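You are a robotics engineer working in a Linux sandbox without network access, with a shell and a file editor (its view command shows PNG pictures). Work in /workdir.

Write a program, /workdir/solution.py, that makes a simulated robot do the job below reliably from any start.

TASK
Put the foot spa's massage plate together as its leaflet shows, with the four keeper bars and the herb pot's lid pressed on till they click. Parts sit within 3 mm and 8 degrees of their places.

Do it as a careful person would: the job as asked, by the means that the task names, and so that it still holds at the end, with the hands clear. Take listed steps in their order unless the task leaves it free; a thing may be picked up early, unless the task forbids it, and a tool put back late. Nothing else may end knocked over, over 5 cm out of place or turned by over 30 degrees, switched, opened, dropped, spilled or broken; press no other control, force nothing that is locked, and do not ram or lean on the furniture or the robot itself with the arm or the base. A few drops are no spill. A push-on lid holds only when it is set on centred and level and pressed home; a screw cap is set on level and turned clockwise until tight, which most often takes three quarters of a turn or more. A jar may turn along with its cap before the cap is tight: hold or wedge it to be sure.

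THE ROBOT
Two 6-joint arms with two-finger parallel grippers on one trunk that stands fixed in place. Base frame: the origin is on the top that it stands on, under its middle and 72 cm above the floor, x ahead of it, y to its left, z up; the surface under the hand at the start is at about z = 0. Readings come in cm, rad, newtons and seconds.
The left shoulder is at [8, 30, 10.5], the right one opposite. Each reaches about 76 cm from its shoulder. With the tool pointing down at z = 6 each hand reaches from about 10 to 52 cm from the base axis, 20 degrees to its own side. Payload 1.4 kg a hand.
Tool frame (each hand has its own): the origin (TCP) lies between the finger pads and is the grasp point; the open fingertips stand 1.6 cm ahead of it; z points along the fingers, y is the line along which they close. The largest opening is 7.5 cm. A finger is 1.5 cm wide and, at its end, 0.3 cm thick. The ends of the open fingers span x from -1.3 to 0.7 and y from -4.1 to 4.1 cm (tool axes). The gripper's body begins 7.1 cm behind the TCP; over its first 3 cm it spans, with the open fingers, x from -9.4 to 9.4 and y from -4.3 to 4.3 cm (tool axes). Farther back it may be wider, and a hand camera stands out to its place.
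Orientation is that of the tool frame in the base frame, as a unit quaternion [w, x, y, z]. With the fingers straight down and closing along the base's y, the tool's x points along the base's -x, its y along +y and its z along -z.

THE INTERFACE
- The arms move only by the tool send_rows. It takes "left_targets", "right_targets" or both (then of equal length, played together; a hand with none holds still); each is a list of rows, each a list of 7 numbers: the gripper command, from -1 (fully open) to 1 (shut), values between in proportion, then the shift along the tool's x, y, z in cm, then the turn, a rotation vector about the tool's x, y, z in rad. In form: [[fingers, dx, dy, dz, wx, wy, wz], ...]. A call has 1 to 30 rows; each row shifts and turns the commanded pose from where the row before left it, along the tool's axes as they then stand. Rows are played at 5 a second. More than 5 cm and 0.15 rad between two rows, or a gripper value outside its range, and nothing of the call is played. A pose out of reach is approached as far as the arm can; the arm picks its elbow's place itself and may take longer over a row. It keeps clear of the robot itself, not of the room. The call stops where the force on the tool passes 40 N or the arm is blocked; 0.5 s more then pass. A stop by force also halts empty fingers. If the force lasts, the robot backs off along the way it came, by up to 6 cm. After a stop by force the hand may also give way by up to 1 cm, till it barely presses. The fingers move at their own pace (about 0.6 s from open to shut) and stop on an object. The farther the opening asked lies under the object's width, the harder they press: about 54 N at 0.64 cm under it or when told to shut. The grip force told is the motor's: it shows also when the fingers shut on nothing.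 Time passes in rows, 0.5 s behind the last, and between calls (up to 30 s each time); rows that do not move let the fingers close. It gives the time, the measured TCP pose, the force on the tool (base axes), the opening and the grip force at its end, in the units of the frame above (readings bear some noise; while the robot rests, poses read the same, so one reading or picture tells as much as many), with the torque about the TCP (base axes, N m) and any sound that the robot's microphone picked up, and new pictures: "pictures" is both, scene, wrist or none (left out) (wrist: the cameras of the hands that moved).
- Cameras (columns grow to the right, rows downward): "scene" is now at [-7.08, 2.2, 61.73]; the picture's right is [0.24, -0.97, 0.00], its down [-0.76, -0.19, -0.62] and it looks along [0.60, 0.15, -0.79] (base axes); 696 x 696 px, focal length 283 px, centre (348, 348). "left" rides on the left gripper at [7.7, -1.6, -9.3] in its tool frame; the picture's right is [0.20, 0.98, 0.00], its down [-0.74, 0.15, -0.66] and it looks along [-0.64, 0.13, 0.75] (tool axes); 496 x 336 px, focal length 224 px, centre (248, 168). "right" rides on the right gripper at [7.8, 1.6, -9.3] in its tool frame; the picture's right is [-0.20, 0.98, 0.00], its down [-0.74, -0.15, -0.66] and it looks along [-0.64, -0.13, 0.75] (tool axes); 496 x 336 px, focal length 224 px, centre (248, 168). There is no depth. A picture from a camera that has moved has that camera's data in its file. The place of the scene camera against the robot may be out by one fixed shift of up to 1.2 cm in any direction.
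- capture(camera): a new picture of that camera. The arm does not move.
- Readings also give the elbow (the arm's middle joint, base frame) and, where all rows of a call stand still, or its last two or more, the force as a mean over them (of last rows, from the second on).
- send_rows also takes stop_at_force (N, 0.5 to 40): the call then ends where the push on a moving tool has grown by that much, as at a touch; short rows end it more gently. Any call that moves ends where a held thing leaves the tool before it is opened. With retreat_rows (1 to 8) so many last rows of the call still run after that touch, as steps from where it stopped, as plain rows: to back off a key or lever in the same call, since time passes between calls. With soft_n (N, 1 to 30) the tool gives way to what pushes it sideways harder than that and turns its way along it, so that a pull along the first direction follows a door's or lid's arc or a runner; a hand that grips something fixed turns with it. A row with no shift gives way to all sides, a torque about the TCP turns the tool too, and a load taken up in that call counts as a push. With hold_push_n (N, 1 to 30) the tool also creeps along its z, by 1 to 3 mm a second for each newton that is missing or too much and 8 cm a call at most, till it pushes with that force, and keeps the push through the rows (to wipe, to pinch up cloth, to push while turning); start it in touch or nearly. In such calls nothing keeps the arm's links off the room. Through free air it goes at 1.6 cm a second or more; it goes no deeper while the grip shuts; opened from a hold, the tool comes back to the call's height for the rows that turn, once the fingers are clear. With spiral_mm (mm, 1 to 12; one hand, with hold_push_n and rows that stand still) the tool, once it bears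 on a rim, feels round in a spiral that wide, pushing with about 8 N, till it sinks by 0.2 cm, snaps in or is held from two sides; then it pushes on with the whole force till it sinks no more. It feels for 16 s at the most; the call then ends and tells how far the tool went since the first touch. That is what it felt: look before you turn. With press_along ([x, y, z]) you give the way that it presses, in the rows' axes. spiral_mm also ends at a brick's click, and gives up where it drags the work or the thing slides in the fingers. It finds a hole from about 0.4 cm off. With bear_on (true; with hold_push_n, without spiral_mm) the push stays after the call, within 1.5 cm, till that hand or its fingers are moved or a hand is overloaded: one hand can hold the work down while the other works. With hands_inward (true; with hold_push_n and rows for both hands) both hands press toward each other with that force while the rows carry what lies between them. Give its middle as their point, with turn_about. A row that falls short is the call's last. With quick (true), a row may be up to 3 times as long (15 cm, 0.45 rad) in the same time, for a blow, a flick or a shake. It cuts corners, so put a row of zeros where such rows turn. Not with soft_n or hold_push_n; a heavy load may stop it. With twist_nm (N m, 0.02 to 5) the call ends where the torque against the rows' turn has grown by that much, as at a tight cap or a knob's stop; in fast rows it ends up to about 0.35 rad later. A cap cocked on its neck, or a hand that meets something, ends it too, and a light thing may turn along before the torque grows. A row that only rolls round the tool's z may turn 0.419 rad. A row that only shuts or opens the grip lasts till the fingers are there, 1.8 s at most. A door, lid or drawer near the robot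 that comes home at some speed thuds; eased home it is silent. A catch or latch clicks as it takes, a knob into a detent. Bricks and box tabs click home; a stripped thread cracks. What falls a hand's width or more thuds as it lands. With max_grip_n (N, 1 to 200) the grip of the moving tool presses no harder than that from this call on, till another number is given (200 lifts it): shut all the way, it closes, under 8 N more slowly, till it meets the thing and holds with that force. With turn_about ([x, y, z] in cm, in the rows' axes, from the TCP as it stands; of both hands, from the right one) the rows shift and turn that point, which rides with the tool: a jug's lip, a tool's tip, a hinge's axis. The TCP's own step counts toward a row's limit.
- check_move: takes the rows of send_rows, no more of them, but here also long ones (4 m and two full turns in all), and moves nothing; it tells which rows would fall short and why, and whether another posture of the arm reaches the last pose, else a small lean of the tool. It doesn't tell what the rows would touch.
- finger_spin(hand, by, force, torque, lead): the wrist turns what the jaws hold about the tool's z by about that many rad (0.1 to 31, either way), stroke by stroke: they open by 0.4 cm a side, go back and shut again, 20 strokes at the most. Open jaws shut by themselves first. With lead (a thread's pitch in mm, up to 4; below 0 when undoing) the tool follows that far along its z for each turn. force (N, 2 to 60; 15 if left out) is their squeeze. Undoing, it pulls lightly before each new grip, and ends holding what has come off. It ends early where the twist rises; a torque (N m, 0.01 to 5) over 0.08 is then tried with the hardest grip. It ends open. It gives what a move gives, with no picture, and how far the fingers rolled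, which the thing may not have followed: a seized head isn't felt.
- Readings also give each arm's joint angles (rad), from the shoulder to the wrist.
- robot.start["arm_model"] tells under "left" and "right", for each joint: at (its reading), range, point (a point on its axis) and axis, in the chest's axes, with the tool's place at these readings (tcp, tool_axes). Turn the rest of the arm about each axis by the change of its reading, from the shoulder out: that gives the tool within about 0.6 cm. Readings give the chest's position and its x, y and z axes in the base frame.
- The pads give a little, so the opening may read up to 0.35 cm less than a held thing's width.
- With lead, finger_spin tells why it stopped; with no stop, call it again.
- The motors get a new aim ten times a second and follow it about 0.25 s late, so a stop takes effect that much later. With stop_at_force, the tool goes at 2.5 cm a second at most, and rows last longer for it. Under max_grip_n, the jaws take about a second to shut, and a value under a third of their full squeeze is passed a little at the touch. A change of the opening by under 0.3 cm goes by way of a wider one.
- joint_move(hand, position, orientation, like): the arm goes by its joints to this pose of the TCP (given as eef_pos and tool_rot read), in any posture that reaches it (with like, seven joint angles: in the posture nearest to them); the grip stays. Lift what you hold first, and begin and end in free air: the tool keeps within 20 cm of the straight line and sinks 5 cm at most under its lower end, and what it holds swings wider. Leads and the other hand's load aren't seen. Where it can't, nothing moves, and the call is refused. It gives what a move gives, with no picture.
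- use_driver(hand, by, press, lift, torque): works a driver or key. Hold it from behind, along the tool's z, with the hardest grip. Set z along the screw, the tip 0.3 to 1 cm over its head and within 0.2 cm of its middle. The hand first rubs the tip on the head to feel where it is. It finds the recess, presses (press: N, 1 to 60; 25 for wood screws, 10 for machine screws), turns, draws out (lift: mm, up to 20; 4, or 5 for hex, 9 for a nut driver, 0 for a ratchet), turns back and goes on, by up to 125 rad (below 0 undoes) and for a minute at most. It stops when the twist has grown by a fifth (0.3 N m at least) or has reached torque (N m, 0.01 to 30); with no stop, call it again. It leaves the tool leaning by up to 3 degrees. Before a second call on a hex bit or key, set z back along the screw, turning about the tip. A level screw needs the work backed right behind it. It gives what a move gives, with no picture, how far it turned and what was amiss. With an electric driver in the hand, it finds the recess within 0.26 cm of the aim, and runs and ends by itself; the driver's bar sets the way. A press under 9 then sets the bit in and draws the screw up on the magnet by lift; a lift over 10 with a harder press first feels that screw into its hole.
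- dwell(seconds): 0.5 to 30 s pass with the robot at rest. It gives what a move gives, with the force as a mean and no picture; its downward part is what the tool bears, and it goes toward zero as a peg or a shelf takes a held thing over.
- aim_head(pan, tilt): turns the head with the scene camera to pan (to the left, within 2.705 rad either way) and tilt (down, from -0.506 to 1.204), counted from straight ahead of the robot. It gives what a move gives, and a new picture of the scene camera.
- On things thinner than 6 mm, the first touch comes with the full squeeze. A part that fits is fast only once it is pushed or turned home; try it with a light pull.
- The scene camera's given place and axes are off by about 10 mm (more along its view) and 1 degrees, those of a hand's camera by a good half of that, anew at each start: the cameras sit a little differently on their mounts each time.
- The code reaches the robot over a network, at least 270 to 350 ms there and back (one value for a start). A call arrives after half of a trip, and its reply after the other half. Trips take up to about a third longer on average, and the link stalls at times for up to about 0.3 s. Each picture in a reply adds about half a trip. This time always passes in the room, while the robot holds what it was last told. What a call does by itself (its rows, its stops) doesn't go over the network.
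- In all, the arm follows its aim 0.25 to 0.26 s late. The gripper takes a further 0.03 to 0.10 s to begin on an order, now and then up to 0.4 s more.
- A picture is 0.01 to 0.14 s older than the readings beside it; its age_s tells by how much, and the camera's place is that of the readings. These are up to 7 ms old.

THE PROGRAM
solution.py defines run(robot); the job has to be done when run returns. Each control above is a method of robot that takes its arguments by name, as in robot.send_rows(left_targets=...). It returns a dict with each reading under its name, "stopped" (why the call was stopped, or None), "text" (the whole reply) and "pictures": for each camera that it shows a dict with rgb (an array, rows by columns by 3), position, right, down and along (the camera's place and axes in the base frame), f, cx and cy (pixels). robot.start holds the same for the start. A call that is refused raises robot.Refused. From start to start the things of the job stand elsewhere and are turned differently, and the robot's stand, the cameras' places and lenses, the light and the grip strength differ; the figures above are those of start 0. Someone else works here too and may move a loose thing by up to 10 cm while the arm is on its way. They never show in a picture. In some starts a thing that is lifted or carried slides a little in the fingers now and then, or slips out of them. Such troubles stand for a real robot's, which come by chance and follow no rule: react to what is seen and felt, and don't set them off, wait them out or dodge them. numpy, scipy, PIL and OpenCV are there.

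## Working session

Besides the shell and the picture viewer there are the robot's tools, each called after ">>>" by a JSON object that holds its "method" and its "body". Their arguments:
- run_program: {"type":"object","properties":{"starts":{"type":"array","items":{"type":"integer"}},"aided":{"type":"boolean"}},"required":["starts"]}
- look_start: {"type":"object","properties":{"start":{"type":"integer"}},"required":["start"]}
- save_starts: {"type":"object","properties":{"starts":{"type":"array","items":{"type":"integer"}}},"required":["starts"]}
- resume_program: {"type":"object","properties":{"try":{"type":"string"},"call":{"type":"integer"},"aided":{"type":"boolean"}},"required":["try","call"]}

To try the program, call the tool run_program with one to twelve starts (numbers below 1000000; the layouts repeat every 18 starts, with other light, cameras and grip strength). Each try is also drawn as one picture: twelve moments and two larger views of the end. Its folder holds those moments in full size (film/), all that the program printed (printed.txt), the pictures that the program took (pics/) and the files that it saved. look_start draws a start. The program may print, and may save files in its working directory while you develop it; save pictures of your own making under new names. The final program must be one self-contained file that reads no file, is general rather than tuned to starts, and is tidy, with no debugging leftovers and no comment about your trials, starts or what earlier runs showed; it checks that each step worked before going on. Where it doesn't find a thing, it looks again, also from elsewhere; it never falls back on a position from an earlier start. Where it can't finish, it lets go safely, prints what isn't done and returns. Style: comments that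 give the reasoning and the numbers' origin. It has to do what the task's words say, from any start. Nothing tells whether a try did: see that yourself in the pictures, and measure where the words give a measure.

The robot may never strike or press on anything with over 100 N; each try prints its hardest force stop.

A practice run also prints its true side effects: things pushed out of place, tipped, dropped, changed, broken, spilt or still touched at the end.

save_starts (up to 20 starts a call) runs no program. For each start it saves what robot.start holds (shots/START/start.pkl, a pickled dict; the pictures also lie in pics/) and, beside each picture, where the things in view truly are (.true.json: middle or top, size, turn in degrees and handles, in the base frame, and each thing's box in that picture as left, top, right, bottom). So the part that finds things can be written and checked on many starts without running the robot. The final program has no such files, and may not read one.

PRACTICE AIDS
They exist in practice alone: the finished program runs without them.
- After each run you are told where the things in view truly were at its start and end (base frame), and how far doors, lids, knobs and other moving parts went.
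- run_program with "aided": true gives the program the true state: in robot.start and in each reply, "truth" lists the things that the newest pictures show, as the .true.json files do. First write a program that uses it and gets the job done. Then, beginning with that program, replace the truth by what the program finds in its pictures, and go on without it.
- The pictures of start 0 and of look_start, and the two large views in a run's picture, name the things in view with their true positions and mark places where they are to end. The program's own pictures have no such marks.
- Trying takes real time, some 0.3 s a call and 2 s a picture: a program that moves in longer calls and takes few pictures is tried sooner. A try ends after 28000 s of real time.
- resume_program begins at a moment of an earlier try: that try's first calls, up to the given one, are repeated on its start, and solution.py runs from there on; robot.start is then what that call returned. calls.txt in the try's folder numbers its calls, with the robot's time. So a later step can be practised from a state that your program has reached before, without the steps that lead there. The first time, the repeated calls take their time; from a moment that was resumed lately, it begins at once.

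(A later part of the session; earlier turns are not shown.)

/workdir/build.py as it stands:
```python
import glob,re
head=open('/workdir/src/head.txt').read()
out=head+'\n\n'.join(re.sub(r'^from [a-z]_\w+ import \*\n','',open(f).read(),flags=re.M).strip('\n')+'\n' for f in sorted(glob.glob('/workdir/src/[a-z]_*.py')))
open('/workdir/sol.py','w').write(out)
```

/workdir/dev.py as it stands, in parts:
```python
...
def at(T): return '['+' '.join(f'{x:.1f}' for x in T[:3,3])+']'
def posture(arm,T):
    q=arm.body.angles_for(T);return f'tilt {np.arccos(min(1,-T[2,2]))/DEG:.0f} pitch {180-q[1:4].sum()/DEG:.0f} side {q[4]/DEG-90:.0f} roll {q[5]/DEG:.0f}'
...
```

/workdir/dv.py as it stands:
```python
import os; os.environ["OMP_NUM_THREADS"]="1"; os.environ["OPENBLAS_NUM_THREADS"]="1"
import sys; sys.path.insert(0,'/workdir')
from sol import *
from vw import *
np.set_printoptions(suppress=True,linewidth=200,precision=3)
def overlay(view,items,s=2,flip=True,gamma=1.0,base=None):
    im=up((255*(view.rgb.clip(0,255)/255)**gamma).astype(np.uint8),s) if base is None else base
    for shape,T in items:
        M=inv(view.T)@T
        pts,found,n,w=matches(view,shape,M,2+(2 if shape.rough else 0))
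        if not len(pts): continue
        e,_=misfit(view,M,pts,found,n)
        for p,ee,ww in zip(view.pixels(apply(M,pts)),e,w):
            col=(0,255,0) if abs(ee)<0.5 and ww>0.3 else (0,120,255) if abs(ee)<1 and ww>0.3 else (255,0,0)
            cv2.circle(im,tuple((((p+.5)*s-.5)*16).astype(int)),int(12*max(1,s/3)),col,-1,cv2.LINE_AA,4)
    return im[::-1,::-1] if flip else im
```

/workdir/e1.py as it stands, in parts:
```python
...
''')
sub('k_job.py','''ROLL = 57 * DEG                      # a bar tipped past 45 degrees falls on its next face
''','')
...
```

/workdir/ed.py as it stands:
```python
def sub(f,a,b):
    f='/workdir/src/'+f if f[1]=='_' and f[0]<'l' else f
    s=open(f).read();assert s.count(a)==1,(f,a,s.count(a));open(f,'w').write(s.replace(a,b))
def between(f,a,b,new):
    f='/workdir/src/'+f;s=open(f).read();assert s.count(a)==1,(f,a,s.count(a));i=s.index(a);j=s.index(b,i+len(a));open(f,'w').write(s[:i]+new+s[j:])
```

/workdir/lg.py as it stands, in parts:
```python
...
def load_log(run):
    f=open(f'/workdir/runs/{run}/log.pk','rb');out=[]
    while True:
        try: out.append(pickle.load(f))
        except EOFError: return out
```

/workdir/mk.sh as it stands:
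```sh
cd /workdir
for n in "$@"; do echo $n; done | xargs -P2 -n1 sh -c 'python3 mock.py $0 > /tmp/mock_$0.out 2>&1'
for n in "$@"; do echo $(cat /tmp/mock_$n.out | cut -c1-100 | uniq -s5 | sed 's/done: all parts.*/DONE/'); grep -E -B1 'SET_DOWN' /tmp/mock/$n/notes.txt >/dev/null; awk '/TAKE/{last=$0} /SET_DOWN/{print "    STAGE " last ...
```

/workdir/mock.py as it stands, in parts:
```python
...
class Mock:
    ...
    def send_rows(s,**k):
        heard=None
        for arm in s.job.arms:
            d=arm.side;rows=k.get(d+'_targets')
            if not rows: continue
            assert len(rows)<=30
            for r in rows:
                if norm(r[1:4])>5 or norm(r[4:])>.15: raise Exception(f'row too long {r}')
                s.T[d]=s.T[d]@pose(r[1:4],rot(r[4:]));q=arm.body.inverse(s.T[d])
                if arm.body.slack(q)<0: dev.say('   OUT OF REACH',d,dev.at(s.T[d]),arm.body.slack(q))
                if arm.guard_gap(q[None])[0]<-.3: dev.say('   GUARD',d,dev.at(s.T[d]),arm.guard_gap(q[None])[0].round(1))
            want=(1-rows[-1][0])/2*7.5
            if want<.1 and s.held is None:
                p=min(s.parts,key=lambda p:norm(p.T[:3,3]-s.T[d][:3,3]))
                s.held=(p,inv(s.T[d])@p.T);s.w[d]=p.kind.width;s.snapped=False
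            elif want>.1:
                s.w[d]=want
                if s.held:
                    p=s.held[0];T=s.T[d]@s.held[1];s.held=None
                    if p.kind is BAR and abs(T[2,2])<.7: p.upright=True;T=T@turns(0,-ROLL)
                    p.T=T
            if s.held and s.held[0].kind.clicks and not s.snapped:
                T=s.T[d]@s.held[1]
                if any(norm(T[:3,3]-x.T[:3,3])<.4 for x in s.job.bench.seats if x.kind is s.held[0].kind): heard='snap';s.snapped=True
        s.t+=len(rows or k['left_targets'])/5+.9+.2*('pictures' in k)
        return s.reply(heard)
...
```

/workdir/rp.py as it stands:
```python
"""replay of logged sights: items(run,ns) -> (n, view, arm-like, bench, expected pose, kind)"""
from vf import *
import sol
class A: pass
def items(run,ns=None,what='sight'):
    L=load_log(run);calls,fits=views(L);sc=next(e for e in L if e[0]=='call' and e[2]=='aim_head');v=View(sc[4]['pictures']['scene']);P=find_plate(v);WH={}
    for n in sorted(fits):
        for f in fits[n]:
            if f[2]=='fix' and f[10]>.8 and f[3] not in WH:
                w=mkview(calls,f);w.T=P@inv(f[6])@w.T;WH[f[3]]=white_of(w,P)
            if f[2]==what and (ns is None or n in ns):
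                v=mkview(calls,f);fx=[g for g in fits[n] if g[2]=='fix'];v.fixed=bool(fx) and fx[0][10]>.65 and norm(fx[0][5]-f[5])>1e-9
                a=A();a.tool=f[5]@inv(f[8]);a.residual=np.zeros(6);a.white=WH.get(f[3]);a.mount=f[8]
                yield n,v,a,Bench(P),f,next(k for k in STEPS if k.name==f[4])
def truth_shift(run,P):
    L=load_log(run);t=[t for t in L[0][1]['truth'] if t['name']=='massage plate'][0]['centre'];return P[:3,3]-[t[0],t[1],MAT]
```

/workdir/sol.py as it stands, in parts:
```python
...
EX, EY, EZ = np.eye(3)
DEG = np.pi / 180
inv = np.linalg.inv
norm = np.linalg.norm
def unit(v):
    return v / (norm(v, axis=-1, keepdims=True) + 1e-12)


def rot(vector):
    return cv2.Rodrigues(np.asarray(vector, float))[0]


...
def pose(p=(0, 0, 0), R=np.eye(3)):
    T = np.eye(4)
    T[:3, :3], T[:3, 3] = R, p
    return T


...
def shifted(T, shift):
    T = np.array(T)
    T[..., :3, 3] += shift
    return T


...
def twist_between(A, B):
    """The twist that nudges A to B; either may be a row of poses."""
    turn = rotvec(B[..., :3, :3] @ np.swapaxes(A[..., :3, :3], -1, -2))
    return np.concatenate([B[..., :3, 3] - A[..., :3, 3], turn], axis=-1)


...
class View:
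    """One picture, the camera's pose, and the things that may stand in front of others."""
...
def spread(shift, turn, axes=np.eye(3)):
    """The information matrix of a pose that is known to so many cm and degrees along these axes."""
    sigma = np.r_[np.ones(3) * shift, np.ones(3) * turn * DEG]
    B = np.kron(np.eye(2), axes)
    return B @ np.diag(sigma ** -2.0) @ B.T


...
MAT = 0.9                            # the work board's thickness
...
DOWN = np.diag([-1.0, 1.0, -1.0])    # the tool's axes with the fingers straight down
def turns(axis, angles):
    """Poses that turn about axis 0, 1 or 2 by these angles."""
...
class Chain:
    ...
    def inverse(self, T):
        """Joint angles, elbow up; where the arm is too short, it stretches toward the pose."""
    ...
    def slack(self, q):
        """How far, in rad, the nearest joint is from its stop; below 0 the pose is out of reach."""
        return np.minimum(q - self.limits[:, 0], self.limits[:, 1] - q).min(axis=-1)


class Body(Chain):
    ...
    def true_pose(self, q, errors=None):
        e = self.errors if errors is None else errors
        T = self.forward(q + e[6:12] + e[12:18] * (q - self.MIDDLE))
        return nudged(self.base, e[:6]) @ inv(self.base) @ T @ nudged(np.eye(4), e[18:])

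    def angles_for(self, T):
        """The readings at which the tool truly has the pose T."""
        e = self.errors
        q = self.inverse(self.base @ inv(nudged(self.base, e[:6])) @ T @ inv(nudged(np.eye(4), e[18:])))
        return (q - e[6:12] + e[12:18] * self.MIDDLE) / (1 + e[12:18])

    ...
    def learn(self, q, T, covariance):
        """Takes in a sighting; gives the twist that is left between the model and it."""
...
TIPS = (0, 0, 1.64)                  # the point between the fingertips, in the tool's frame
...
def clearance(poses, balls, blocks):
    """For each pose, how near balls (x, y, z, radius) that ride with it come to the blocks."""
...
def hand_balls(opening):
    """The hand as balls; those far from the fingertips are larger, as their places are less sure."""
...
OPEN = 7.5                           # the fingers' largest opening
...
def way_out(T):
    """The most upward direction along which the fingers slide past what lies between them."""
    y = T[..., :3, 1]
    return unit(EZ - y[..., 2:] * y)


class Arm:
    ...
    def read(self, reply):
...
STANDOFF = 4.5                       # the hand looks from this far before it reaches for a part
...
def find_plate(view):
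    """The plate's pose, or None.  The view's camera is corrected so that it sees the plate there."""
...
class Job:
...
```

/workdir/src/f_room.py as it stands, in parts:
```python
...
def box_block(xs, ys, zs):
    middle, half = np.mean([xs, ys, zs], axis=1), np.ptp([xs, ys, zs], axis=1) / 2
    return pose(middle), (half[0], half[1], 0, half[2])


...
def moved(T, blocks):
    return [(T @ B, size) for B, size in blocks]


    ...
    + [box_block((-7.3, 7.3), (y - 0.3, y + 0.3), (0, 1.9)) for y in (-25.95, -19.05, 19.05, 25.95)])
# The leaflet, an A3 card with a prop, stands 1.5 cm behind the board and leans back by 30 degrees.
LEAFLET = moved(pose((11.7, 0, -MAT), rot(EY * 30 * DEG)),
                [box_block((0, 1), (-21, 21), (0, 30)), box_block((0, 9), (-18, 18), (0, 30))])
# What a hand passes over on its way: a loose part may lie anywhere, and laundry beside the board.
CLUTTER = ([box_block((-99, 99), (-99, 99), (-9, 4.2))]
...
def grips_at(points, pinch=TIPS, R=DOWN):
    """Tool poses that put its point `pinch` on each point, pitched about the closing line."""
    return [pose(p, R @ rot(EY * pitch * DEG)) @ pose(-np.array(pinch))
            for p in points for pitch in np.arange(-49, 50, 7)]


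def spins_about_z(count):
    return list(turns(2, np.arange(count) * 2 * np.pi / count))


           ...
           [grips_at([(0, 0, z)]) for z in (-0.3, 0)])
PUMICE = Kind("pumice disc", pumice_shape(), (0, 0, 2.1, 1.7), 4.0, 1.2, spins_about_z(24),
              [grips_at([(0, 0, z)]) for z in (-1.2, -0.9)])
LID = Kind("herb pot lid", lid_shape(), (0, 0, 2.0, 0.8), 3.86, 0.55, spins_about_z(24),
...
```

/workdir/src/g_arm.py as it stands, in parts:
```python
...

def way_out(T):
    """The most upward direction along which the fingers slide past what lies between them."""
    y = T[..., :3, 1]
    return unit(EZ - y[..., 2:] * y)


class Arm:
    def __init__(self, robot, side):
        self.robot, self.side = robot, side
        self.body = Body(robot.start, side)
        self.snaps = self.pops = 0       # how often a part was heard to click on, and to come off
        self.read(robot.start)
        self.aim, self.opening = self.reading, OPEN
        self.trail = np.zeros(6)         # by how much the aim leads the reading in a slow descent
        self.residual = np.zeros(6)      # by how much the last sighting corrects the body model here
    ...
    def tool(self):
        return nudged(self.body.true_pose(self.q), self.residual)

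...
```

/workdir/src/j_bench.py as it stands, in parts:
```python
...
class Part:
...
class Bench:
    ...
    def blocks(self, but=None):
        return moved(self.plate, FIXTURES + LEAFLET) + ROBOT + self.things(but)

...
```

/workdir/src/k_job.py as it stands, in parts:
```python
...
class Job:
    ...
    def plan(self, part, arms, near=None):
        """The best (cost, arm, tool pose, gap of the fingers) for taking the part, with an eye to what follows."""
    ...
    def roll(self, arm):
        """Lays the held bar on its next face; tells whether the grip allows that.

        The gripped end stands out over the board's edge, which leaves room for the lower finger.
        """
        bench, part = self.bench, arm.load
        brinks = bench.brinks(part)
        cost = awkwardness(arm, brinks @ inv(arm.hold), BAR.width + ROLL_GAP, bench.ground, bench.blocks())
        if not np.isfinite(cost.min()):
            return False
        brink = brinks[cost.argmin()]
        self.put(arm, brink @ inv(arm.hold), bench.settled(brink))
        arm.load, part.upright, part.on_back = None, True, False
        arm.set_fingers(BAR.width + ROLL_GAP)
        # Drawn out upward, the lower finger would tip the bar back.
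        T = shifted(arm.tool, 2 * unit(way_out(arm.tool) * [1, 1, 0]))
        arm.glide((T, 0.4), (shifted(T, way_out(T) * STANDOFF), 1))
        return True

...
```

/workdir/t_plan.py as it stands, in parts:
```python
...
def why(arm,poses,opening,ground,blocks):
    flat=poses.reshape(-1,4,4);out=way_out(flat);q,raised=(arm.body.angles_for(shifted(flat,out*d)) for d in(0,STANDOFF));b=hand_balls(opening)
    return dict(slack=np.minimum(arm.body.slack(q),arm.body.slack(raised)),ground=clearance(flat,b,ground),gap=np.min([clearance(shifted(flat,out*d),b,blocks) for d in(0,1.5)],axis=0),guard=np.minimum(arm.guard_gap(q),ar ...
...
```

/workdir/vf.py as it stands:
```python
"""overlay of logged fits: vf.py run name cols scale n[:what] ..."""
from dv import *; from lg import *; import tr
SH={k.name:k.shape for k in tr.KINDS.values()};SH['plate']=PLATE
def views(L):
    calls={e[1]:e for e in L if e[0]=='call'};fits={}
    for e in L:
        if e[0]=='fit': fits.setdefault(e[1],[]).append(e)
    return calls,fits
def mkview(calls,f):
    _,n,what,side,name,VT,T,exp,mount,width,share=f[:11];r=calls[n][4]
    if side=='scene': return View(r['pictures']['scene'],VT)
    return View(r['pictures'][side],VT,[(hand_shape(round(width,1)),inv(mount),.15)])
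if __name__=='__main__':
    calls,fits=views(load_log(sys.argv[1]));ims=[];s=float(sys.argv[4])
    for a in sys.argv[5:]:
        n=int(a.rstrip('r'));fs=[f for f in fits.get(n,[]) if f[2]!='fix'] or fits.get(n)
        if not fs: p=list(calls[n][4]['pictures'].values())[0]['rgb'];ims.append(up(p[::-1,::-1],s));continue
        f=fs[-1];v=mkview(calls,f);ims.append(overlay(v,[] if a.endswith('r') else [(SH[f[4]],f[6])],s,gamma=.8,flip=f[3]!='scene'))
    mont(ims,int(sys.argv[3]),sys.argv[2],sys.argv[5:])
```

View /workdir/v/a.png

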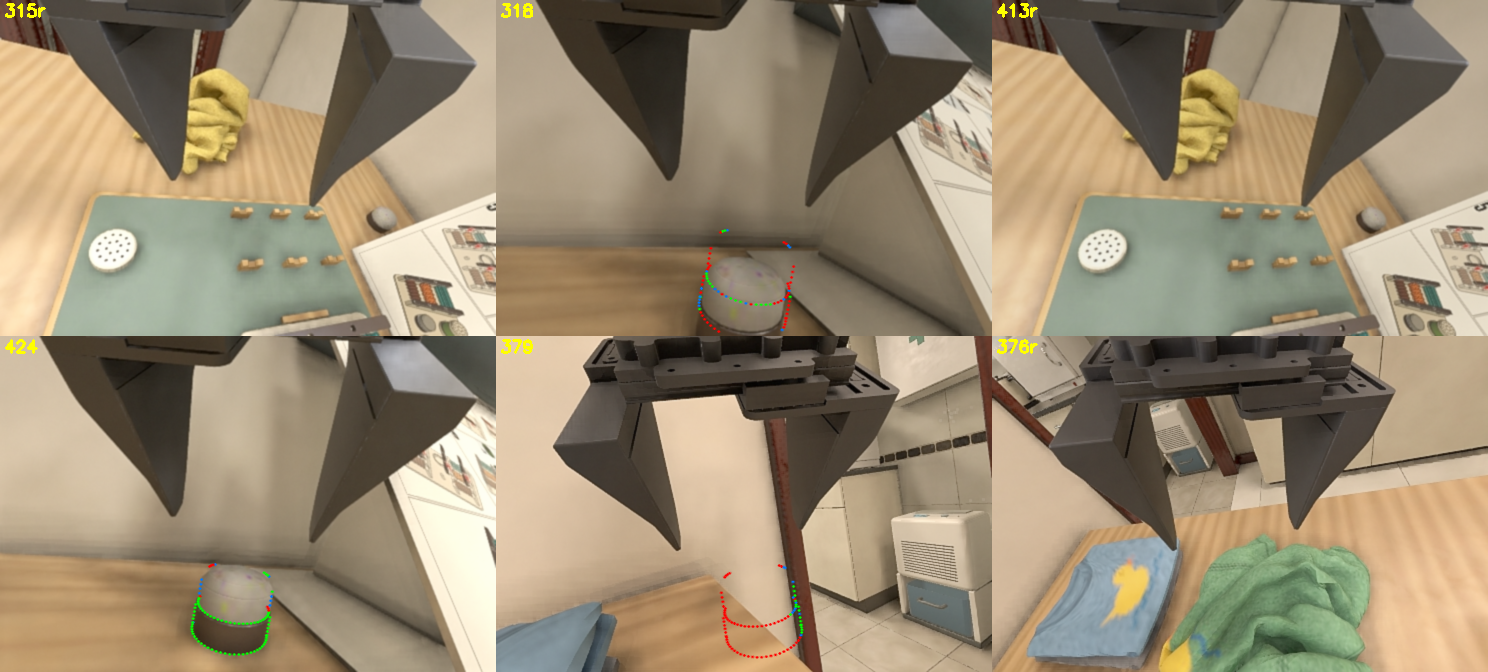

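```bash
cd /workdir && cat > t_blk.py <<'EOF'
from rp import *
L=load_log('013_start0');calls,fits=views(L);st=L[0][1]
arm=Arm(type('R',(),{'start':st}),'left')
def rd(r): return pose(r['left_eef_pos'],Rotation.from_quat(np.roll(r['left_tool_rot'],-1)).as_matrix())
for n in(317,415,423):
    for m in(n-1,n,n+1):
        c=calls[m];r=c[4]
        if c[2]=='send_rows' and 'left_targets' in c[3]: print(m,len(c[3]['left_targets']),r['left_eef_pos'],r['left_force'],r['left_moment'],np.round(r['left_joint angles'],2),r['t'])
T=rd(calls[413][4]);
for row in calls[415][3]['left_targets']:
    T=T@pose(row[1:4],rot(row[4:]));print(T[:3,3].round(1),arm.body.inverse(T).round(2))
print(calls[415][4]['text'][:400])
EOF
python3 t_blk.py | tail -28 | cut -c1-200
```

```text
[39.8 29.8 19.3] [ 0.15  0.12  1.45  1.26  1.73 -0.63]
[42.2 30.2 19.1] [ 0.16  0.22  1.35  1.26  1.77 -0.5 ]
[44.7 30.7 18.7] [ 0.16  0.31  1.25  1.25  1.81 -0.38]
[47.1 31.3 18. ] [ 0.17  0.41  1.14  1.25  1.85 -0.25]
[49.5 32.  17.1] [ 0.18  0.51  1.04  1.24  1.89 -0.12]
[51.8 32.6 16.1] [0.18 0.6  0.93 1.24 1.93 0.  ]
[54.  33.3 14.8] [0.19 0.7  0.82 1.23 1.97 0.13]
[56.2 34.  13.4] [0.2  0.8  0.72 1.23 2.01 0.26]
[58.2 34.7 11.8] [0.21 0.9  0.61 1.23 2.05 0.38]
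[60.2 35.3 10.1] [0.22 1.   0.49 1.23 2.09 0.51]
[61.9 36.   8.3] [0.22 1.12 0.34 1.25 2.13 0.64]
[61.9 36.   8.3] [0.22 1.12 0.34 1.25 2.13 0.64]
[63.9 36.4  7.3] [0.22 1.16 0.33 1.16 2.13 0.64]
[65.7 36.8  6.4] [0.22 1.2  0.31 1.08 2.13 0.64]
[67.5 37.1  5.5] [0.22 1.24 0.29 1.   2.13 0.64]
[67.5 37.1  5.5] [0.22 1.24 0.29 1.   2.13 0.64]
t: 1041.6
left_eef_pos: [67.09, 37.29, 5.1]
left_tool_rot: [0.367, 0.257, 0.886, -0.122]
left_force: [0.1, -0.1, -1.7]
left_moment: [-0.02, -0.05, -0.02]
left_gripper_width: 7.49
left_gripper_force: 0.1
left_joint angles: [-0.225, 1.21, 0.0, 0.353, 0.976, 1.018, -0.614]
left_elbow: [31.87, 35.89, 19.72]
right_eef_pos: [16.64, -54.79, 14.51]
right_tool_rot: [0.038, 0.588, 0.808, -0.017]
right_force
```

```bash
cd /workdir && cat >> rp.py <<'EOF'
def calibrated(run,upto=9999):
    """a Job whose arms have learnt from the logged fixes"""
    L=load_log(run);calls,fits=views(L);st=L[0][1];J=Job(type('R',(),{'start':st}))
    sc=next(e for e in L if e[0]=='call' and e[2]=='aim_head');P=find_plate(View(sc[4]['pictures']['scene']));J.bench=Bench(P)
    for n in sorted(fits):
        for f in fits[n]:
            if f[2]=='fix' and f[10]>.75 and n<=upto:
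                arm=J.arms[f[3]=='right'];arm.read(calls[n][4]);true=P@inv(f[6])@f[5]@inv(f[8])
                if len(arm.body.sightings)<3 or norm(twist_between(arm.body.true_pose(arm.q),true)[:3])<1: arm.body.learn(arm.q,true,inv(spread(.05,.2)))
    return J,calls,fits
EOF
cat > t_far4.py <<'EOF'
from rp import *
from t_plan import why
import dev
J,calls,fits=calibrated('013_start0');B=J.bench;arm=J.arms[0];print(dev.at(B.plate),(arm.body.errors[:3]).round(2),(arm.body.errors[3:18]/DEG).round(1))
arm.read(calls[424][4]);print('reading',dev.at(arm.reading),'true',dev.at(arm.tool),dev.posture(arm,arm.tool),arm.q.round(2))
for place in((65.8,38.8,1.7),(65.6,38.1,1.7)):
  P=pose(place);G=[(z,pitch,s) for z in(-1.2,-.9,-.3,.3,.8) for pitch in range(28,64,7) for s in range(-60,61,5)]
  poses=np.array([P@turns(2,s*DEG)@pose((0,0,z),DOWN@rot(EY*pitch*DEG))@pose(-np.array(TIPS)) for z,pitch,s in G])
  w=why(arm,poses,5.2,B.ground,B.blocks());w['lift']=arm.body.slack(arm.body.angles_for(shifted(poses,EZ*STANDOFF)))
  w['open']=clearance(shifted(poses,way_out(poses)*STANDOFF),hand_balls(OPEN),B.ground+B.blocks());w['elbow']=arm.body.angles_for(poses)[:,2]
  ok=(w['ground']>-.3)&(w['elbow']>.3)
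  for i in sorted(np.flatnonzero(ok),key=lambda i:-min(w['gap'][i],w['open'][i]+.3,w['slack'][i]*5))[:7]: print(G[i],dev.posture(arm,poses[i]),{k:round(float(v[i]),2) for k,v in w.items() if k not in('tilt','guard')})
  print()
EOF
python3 t_far4.py
```

```text
[44.2 12.2 0.9] [-3.12  0.67 -0.4 ] [ 0.4 -0.7  0.8  0.5  0.2 -0.2 -3.4  0.2 -3.4 -0.1  0.3  0.   0.1 -0.7 -0. ]
reading [67.3 37.4 6.3] true [64.9 39.7 7.3] tilt 49 pitch 36 side 32 roll 35 [0.23 1.15 0.43 0.92 2.12 0.62]
```

```bash
cd /workdir && sed -i 's/rot(EY\*pitch\*DEG)/rot(-EY*pitch*DEG)/' t_far4.py && python3 t_far4.py | cut -c1-170
```

```text
[44.2 12.2 0.9] [-3.12  0.67 -0.4 ] [ 0.4 -0.7  0.8  0.5  0.2 -0.2 -3.4  0.2 -3.4 -0.1  0.3  0.   0.1 -0.7 -0. ]
reading [67.3 37.4 6.3] true [64.9 39.7 7.3] tilt 49 pitch 36 side 32 roll 35 [0.23 1.15 0.43 0.92 2.12 0.62]
(0.8, 56, -30) tilt 56 pitch 42 side 37 roll 33 {'slack': 0.46, 'ground': 0.15, 'gap': 2.12, 'lift': 0.46, 'open': 1.5, 'elbow': 1.0}
(0.8, 56, -25) tilt 56 pitch 45 side 32 roll 28 {'slack': 0.58, 'ground': 0.11, 'gap': 1.82, 'lift': 0.58, 'open': 1.18, 'elbow': 1.09}
(0.8, 56, -35) tilt 56 pitch 39 side 41 roll 38 {'slack': 0.29, 'ground': 0.15, 'gap': 2.43, 'lift': 0.29, 'open': 1.78, 'elbow': 0.86}
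(0.8, 49, -25) tilt 49 pitch 38 side 28 roll 31 {'slack': 0.21, 'ground': 1.46, 'gap': 0.97, 'lift': 0.21, 'open': 0.75, 'elbow': 0.83}
(0.3, 49, -25) tilt 49 pitch 38 side 28 roll 31 {'slack': 0.24, 'ground': 1.03, 'gap': 0.93, 'lift': 0.24, 'open': 0.64, 'elbow': 0.84}
(-0.3, 49, -25) tilt 49 pitch 38 side 28 roll 31 {'slack': 0.28, 'ground': 0.54, 'gap': 0.91, 'lift': 0.28, 'open': 0.53, 'elbow': 0.86}
(-1.2, 49, -25) tilt 49 pitch 38 side 28 roll 31 {'slack': 0.33, 'ground': -0.12, 'gap': 0.91, 'lift': 0.33, 'open': 0.5, 'elbow': 0.89}

(0.8, 56, -35) tilt 56 pitch 39 side 40 roll 37 {'slack': 0.36, 'ground': 0.15, 'gap': 1.76, 'lift': 0.36, 'open': 1.09, 'elbow': 0.91}
(0.8, 56, -30) tilt 56 pitch 43 side 36 roll 32 {'slack': 0.51, 'ground': 0.15, 'gap': 1.43, 'lift': 0.51, 'open': 0.81, 'elbow': 1.04}
(0.3, 49, -30) tilt 49 pitch 36 side 32 roll 35 {'slack': 0.12, 'ground': 1.28, 'gap': 0.58, 'lift': 0.12, 'open': 0.28, 'elbow': 0.77}
(-0.3, 49, -30) tilt 49 pitch 36 side 32 roll 35 {'slack': 0.18, 'ground': 0.78, 'gap': 0.5, 'lift': 0.18, 'open': 0.27, 'elbow': 0.8}
(-0.9, 49, -30) tilt 49 pitch 36 side 32 roll 35 {'slack': 0.22, 'ground': 0.18, 'gap': 0.47, 'lift': 0.22, 'open': 0.22, 'elbow': 0.82}
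(-1.2, 49, -30) tilt 49 pitch 36 side 32 roll 35 {'slack': 0.24, 'ground': -0.12, 'gap': 0.47, 'lift': 0.24, 'open': 0.12, 'elbow': 0.82}
(0.8, 56, -40) tilt 56 pitch 36 side 44 roll 43 {'slack': 0.08, 'ground': 0.15, 'gap': 2.11, 'lift': 0.08, 'open': 1.38, 'elbow': 0.74}
```

```bash
cd /workdir && python3 - <<'EOF'
from ed import *
between('g_arm.py','def way_out(T):','class Arm:','''def way_out(T):
    """Halfway between back and up, in the plane in which the fingers slide past what lies between them."""
    y = T[..., :3, 1]
    return unit(unit(EZ - y[..., 2:] * y) - T[..., :3, 2])


''')
sub('f_room.py','''1.2, spins_about_z(24),
              [grips_at([(0, 0, z)]) for z in (-1.2, -0.9)])''','''1.2, spins_about_z(36),
              [grips_at([(0, 0, z)]) for z in (-1.2, -0.9, 0.1)])''')
between('f_room.py','# The leaflet, an A3','# What a hand passes','''# The leaflet, an A3 card, stands 1.5 cm behind the board and leans back by 30 degrees on a flat foot.
LEAFLET = (moved(pose((11.7, 0, -MAT), rot(EY * 30 * DEG)), [box_block((0, 1), (-21, 21), (0, 30))])
           + [box_block((11.7, 32), (-21, 21), (-9, -0.5))])
''')
sub('k_job.py','T = shifted(arm.tool, 2 * unit(way_out(arm.tool) * [1, 1, 0]))','T = shifted(arm.tool, -2 * unit(arm.tool[:3, 2] * [1, 1, 0]))')
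EOF
python3 build.py; cat > t_far5.py <<'EOF'
from rp import *
from t_plan import why
import dev
J,calls,fits=calibrated('013_start0');B=J.bench;arm=J.arms[0]
for place in((65.8,38.8,1.7),(65.6,38.1,1.7),(66.1,38.9,1.7),(66.5,38,1.7),(66,37.3,1.7),(67,39,1.7)):
    p=Part(PUMICE,pose(place));B.loose=[p];c,a,T,g=J.plan(p,J.arms)
    print(place,round(c,1),a and (dev.at(T),dev.posture(a,T),g,{k:round(float(v[0]),2) for k,v in why(a,T[None],5.2,B.ground,B.blocks(p)).items()}))
EOF
python3 t_far5.py; bash mk.sh 0 14 2>&1 | cut -c1-150
```

```text
(65.8, 38.8, 1.7) 31.8 ('[64.6 39.2 2.9]', 'tilt 49 pitch 40 side 24 roll 26', 1.2, {'slack': 0.55, 'ground': 0.37, 'gap': 0.67, 'guard': 3.0, 'tilt': 49.0})
(65.6, 38.1, 1.7) 32.3 ('[64.5 38.7 1.9]', 'tilt 49 pitch 36 side 32 roll 35', 1.2, {'slack': 0.43, 'ground': 0.18, 'gap': 0.47, 'guard': 3.0, 'tilt': 49.0})
(66.1, 38.9, 1.7) 31.9 ('[64.9 39.3 2.9]', 'tilt 49 pitch 40 side 24 roll 26', 1.2, {'slack': 0.52, 'ground': 0.39, 'gap': 0.77, 'guard': 3.0, 'tilt': 49.0})
(66.5, 38, 1.7) 45.9 ('[65.3 38.4 2.9]', 'tilt 49 pitch 40 side 24 roll 25', 1.2, {'slack': 0.5, 'ground': 0.28, 'gap': -0.14, 'guard': 3.0, 'tilt': 49.0})
(66, 37.3, 1.7) inf None
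(67, 39, 1.7) 32.7 ('[65.8 39.4 2.9]', 'tilt 49 pitch 40 side 24 roll 26', 1.2, {'slack': 0.4, 'ground': 0.42, 'gap': 0.85, 'guard': 3.0, 'tilt': 49.0})
--- 0 13 [289] DONE cpu 75 sim 656 calls 289
    STAGE 188 t425 TAKE keeper bar left [16.0 27.6 0.6] tilt 0 pitch 0 side 0 roll -37 gap 1.2 at 6.0
   243 t553 TAKE pumice disc left [66.7 36.8 1.7] tilt 49 pitch 36 side 35 roll 38 gap 1.2 
    STAGE 243 t553 TAKE pumice disc left [66.7 36.8 1.7] tilt 49 pitch 36 side 35 roll 38 gap 1.2 
--- 14 13 [209] trouble: no hand can get a grip on the keeper bar [239] not done: 1 x keeper bar, 1 x herb pot, 1 x pumice disc, 1 x herb pot lid cpu 
    STAGE 219 t492 TAKE herb pot left [25.0 -6.7 2.3] tilt 21 pitch 18 side 11 roll 31 gap 1.2 
```

```bash
cd /workdir && grep -v "settled\|sunk\|lower\|width" /tmp/mock/14/notes.txt | tail -28 | cut -c1-140
```

```text
119 t261 TAKE teal roller left [45.4 23.5 2.6] tilt 6 pitch 6 side -0 roll -94 gap 1.2 
139 t310 TAKE keeper bar right [25.5 -18.5 1.5] tilt 14 pitch 9 side -11 roll -51 gap 1.2 at 2.4
    [148 t330.2000000000001] heard: snap
156 t350 TAKE keeper bar left [27.6 22.3 1.5] tilt 14 pitch 4 side 13 roll 73 gap 1.2 at 2.4
    [165 t370.7000000000001] heard: snap
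175 t385 TAKE keeper bar left [18.4 21.1 0.6] tilt 7 pitch -5 side -5 roll 41 gap 1.2 at -5.9
179 t394 ROLL
191 t426 TAKE keeper bar right [31.5 -18.5 1.5] tilt 21 pitch 8 side -19 roll -67 gap 1.2 at 2.3
    [200 t446.70000000000005] heard: snap
209 t470 >> trouble: no hand can get a grip on the keeper bar
209 t470 RECOVER
219 t492 TAKE herb pot left [25.0 -6.7 2.3] tilt 21 pitch 18 side 11 roll 31 gap 1.2 
223 t501 SET_DOWN
230 t516 >> trouble: no hand can get a grip on the keeper bar
230 t516 RECOVER
234 t525 >> trouble: no hand can get a grip on the keeper bar
234 t525 RECOVER
235 t525 >> trouble: no hand can get a grip on the keeper bar
235 t525 RECOVER
236 t525 >> trouble: no hand can get a grip on the keeper bar
236 t525 RECOVER
237 t525 >> trouble: no hand can get a grip on the keeper bar
237 t525 RECOVER
238 t525 >> trouble: no hand can get a grip on the keeper bar
238 t525 RECOVER
239 t525 >> trouble: no hand can get a grip on the keeper bar
239 t525 >> not done: 1 x keeper bar, 1 x herb pot, 1 x pumice disc, 1 x herb pot lid
cpu 48.176770094999995 t 524.8000000000001
```

```bash
cd /workdir && sed -i 's/T=T@turns(0,-ROLL)/T=s.job.bench.settled(T)/' mock.py && bash mk.sh 14 1 15 4 2>&1 | cut -c1-150
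```

```text
--- 14 13 [280] DONE cpu 48 sim 631 calls 280
--- 1 13 [270] DONE cpu 47 sim 609 calls 270
   188 t424 TAKE keeper bar right [14.9 -25.5 0.6] tilt 35 pitch -32 side -16 roll 24 gap 1.2 at 4.9
    STAGE 188 t424 TAKE keeper bar right [14.9 -25.5 0.6] tilt 35 pitch -32 side -16 roll 24 gap 1.2 at 4.9
--- 15 13 [271] DONE cpu 51 sim 609 calls 271
    STAGE 187 t420 TAKE keeper bar right [14.2 -28.6 0.6] tilt 22 pitch -18 side -13 roll -56 gap 1.2 at 6.0
--- 4 13 [195] the keeper bar did not go in; lifting it for another try [328] DONE cpu 70 sim 703 calls 328
    STAGE 181 t386 TAKE keeper bar right [39.3 -44.2 0.6] tilt 21 pitch 19 side -8 roll -22 gap 1.2 at 2.3
    STAGE 232 t491 TAKE keeper bar left [30.0 -0.6 1.2] tilt 0 pitch 0 side 0 roll -76 gap 1.2 at 0.0
    STAGE 265 t561 TAKE herb pot right [20.0 -32.1 1.9] tilt 17 pitch -17 side -1 roll -3 gap 1.2 
```

```bash
cd /workdir && python3 build.py && python3 -c "import sol; print('ok')" && cat solution.py && ls runs | tail -3 && grep -n "def way_out" -A4 sol.py
```

```text
ok
import sys; sys.path.insert(0,'/workdir')
from dev import run
013_start2
013_start3
013_start6
883:def way_out(T):
884-    """Halfway between back and up, in the plane in which the fingers slide past what lies between them."""
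885-    y = T[..., :3, 1]
886-    return unit(unit(EZ - y[..., 2:] * y) - T[..., :3, 2])
887-
```

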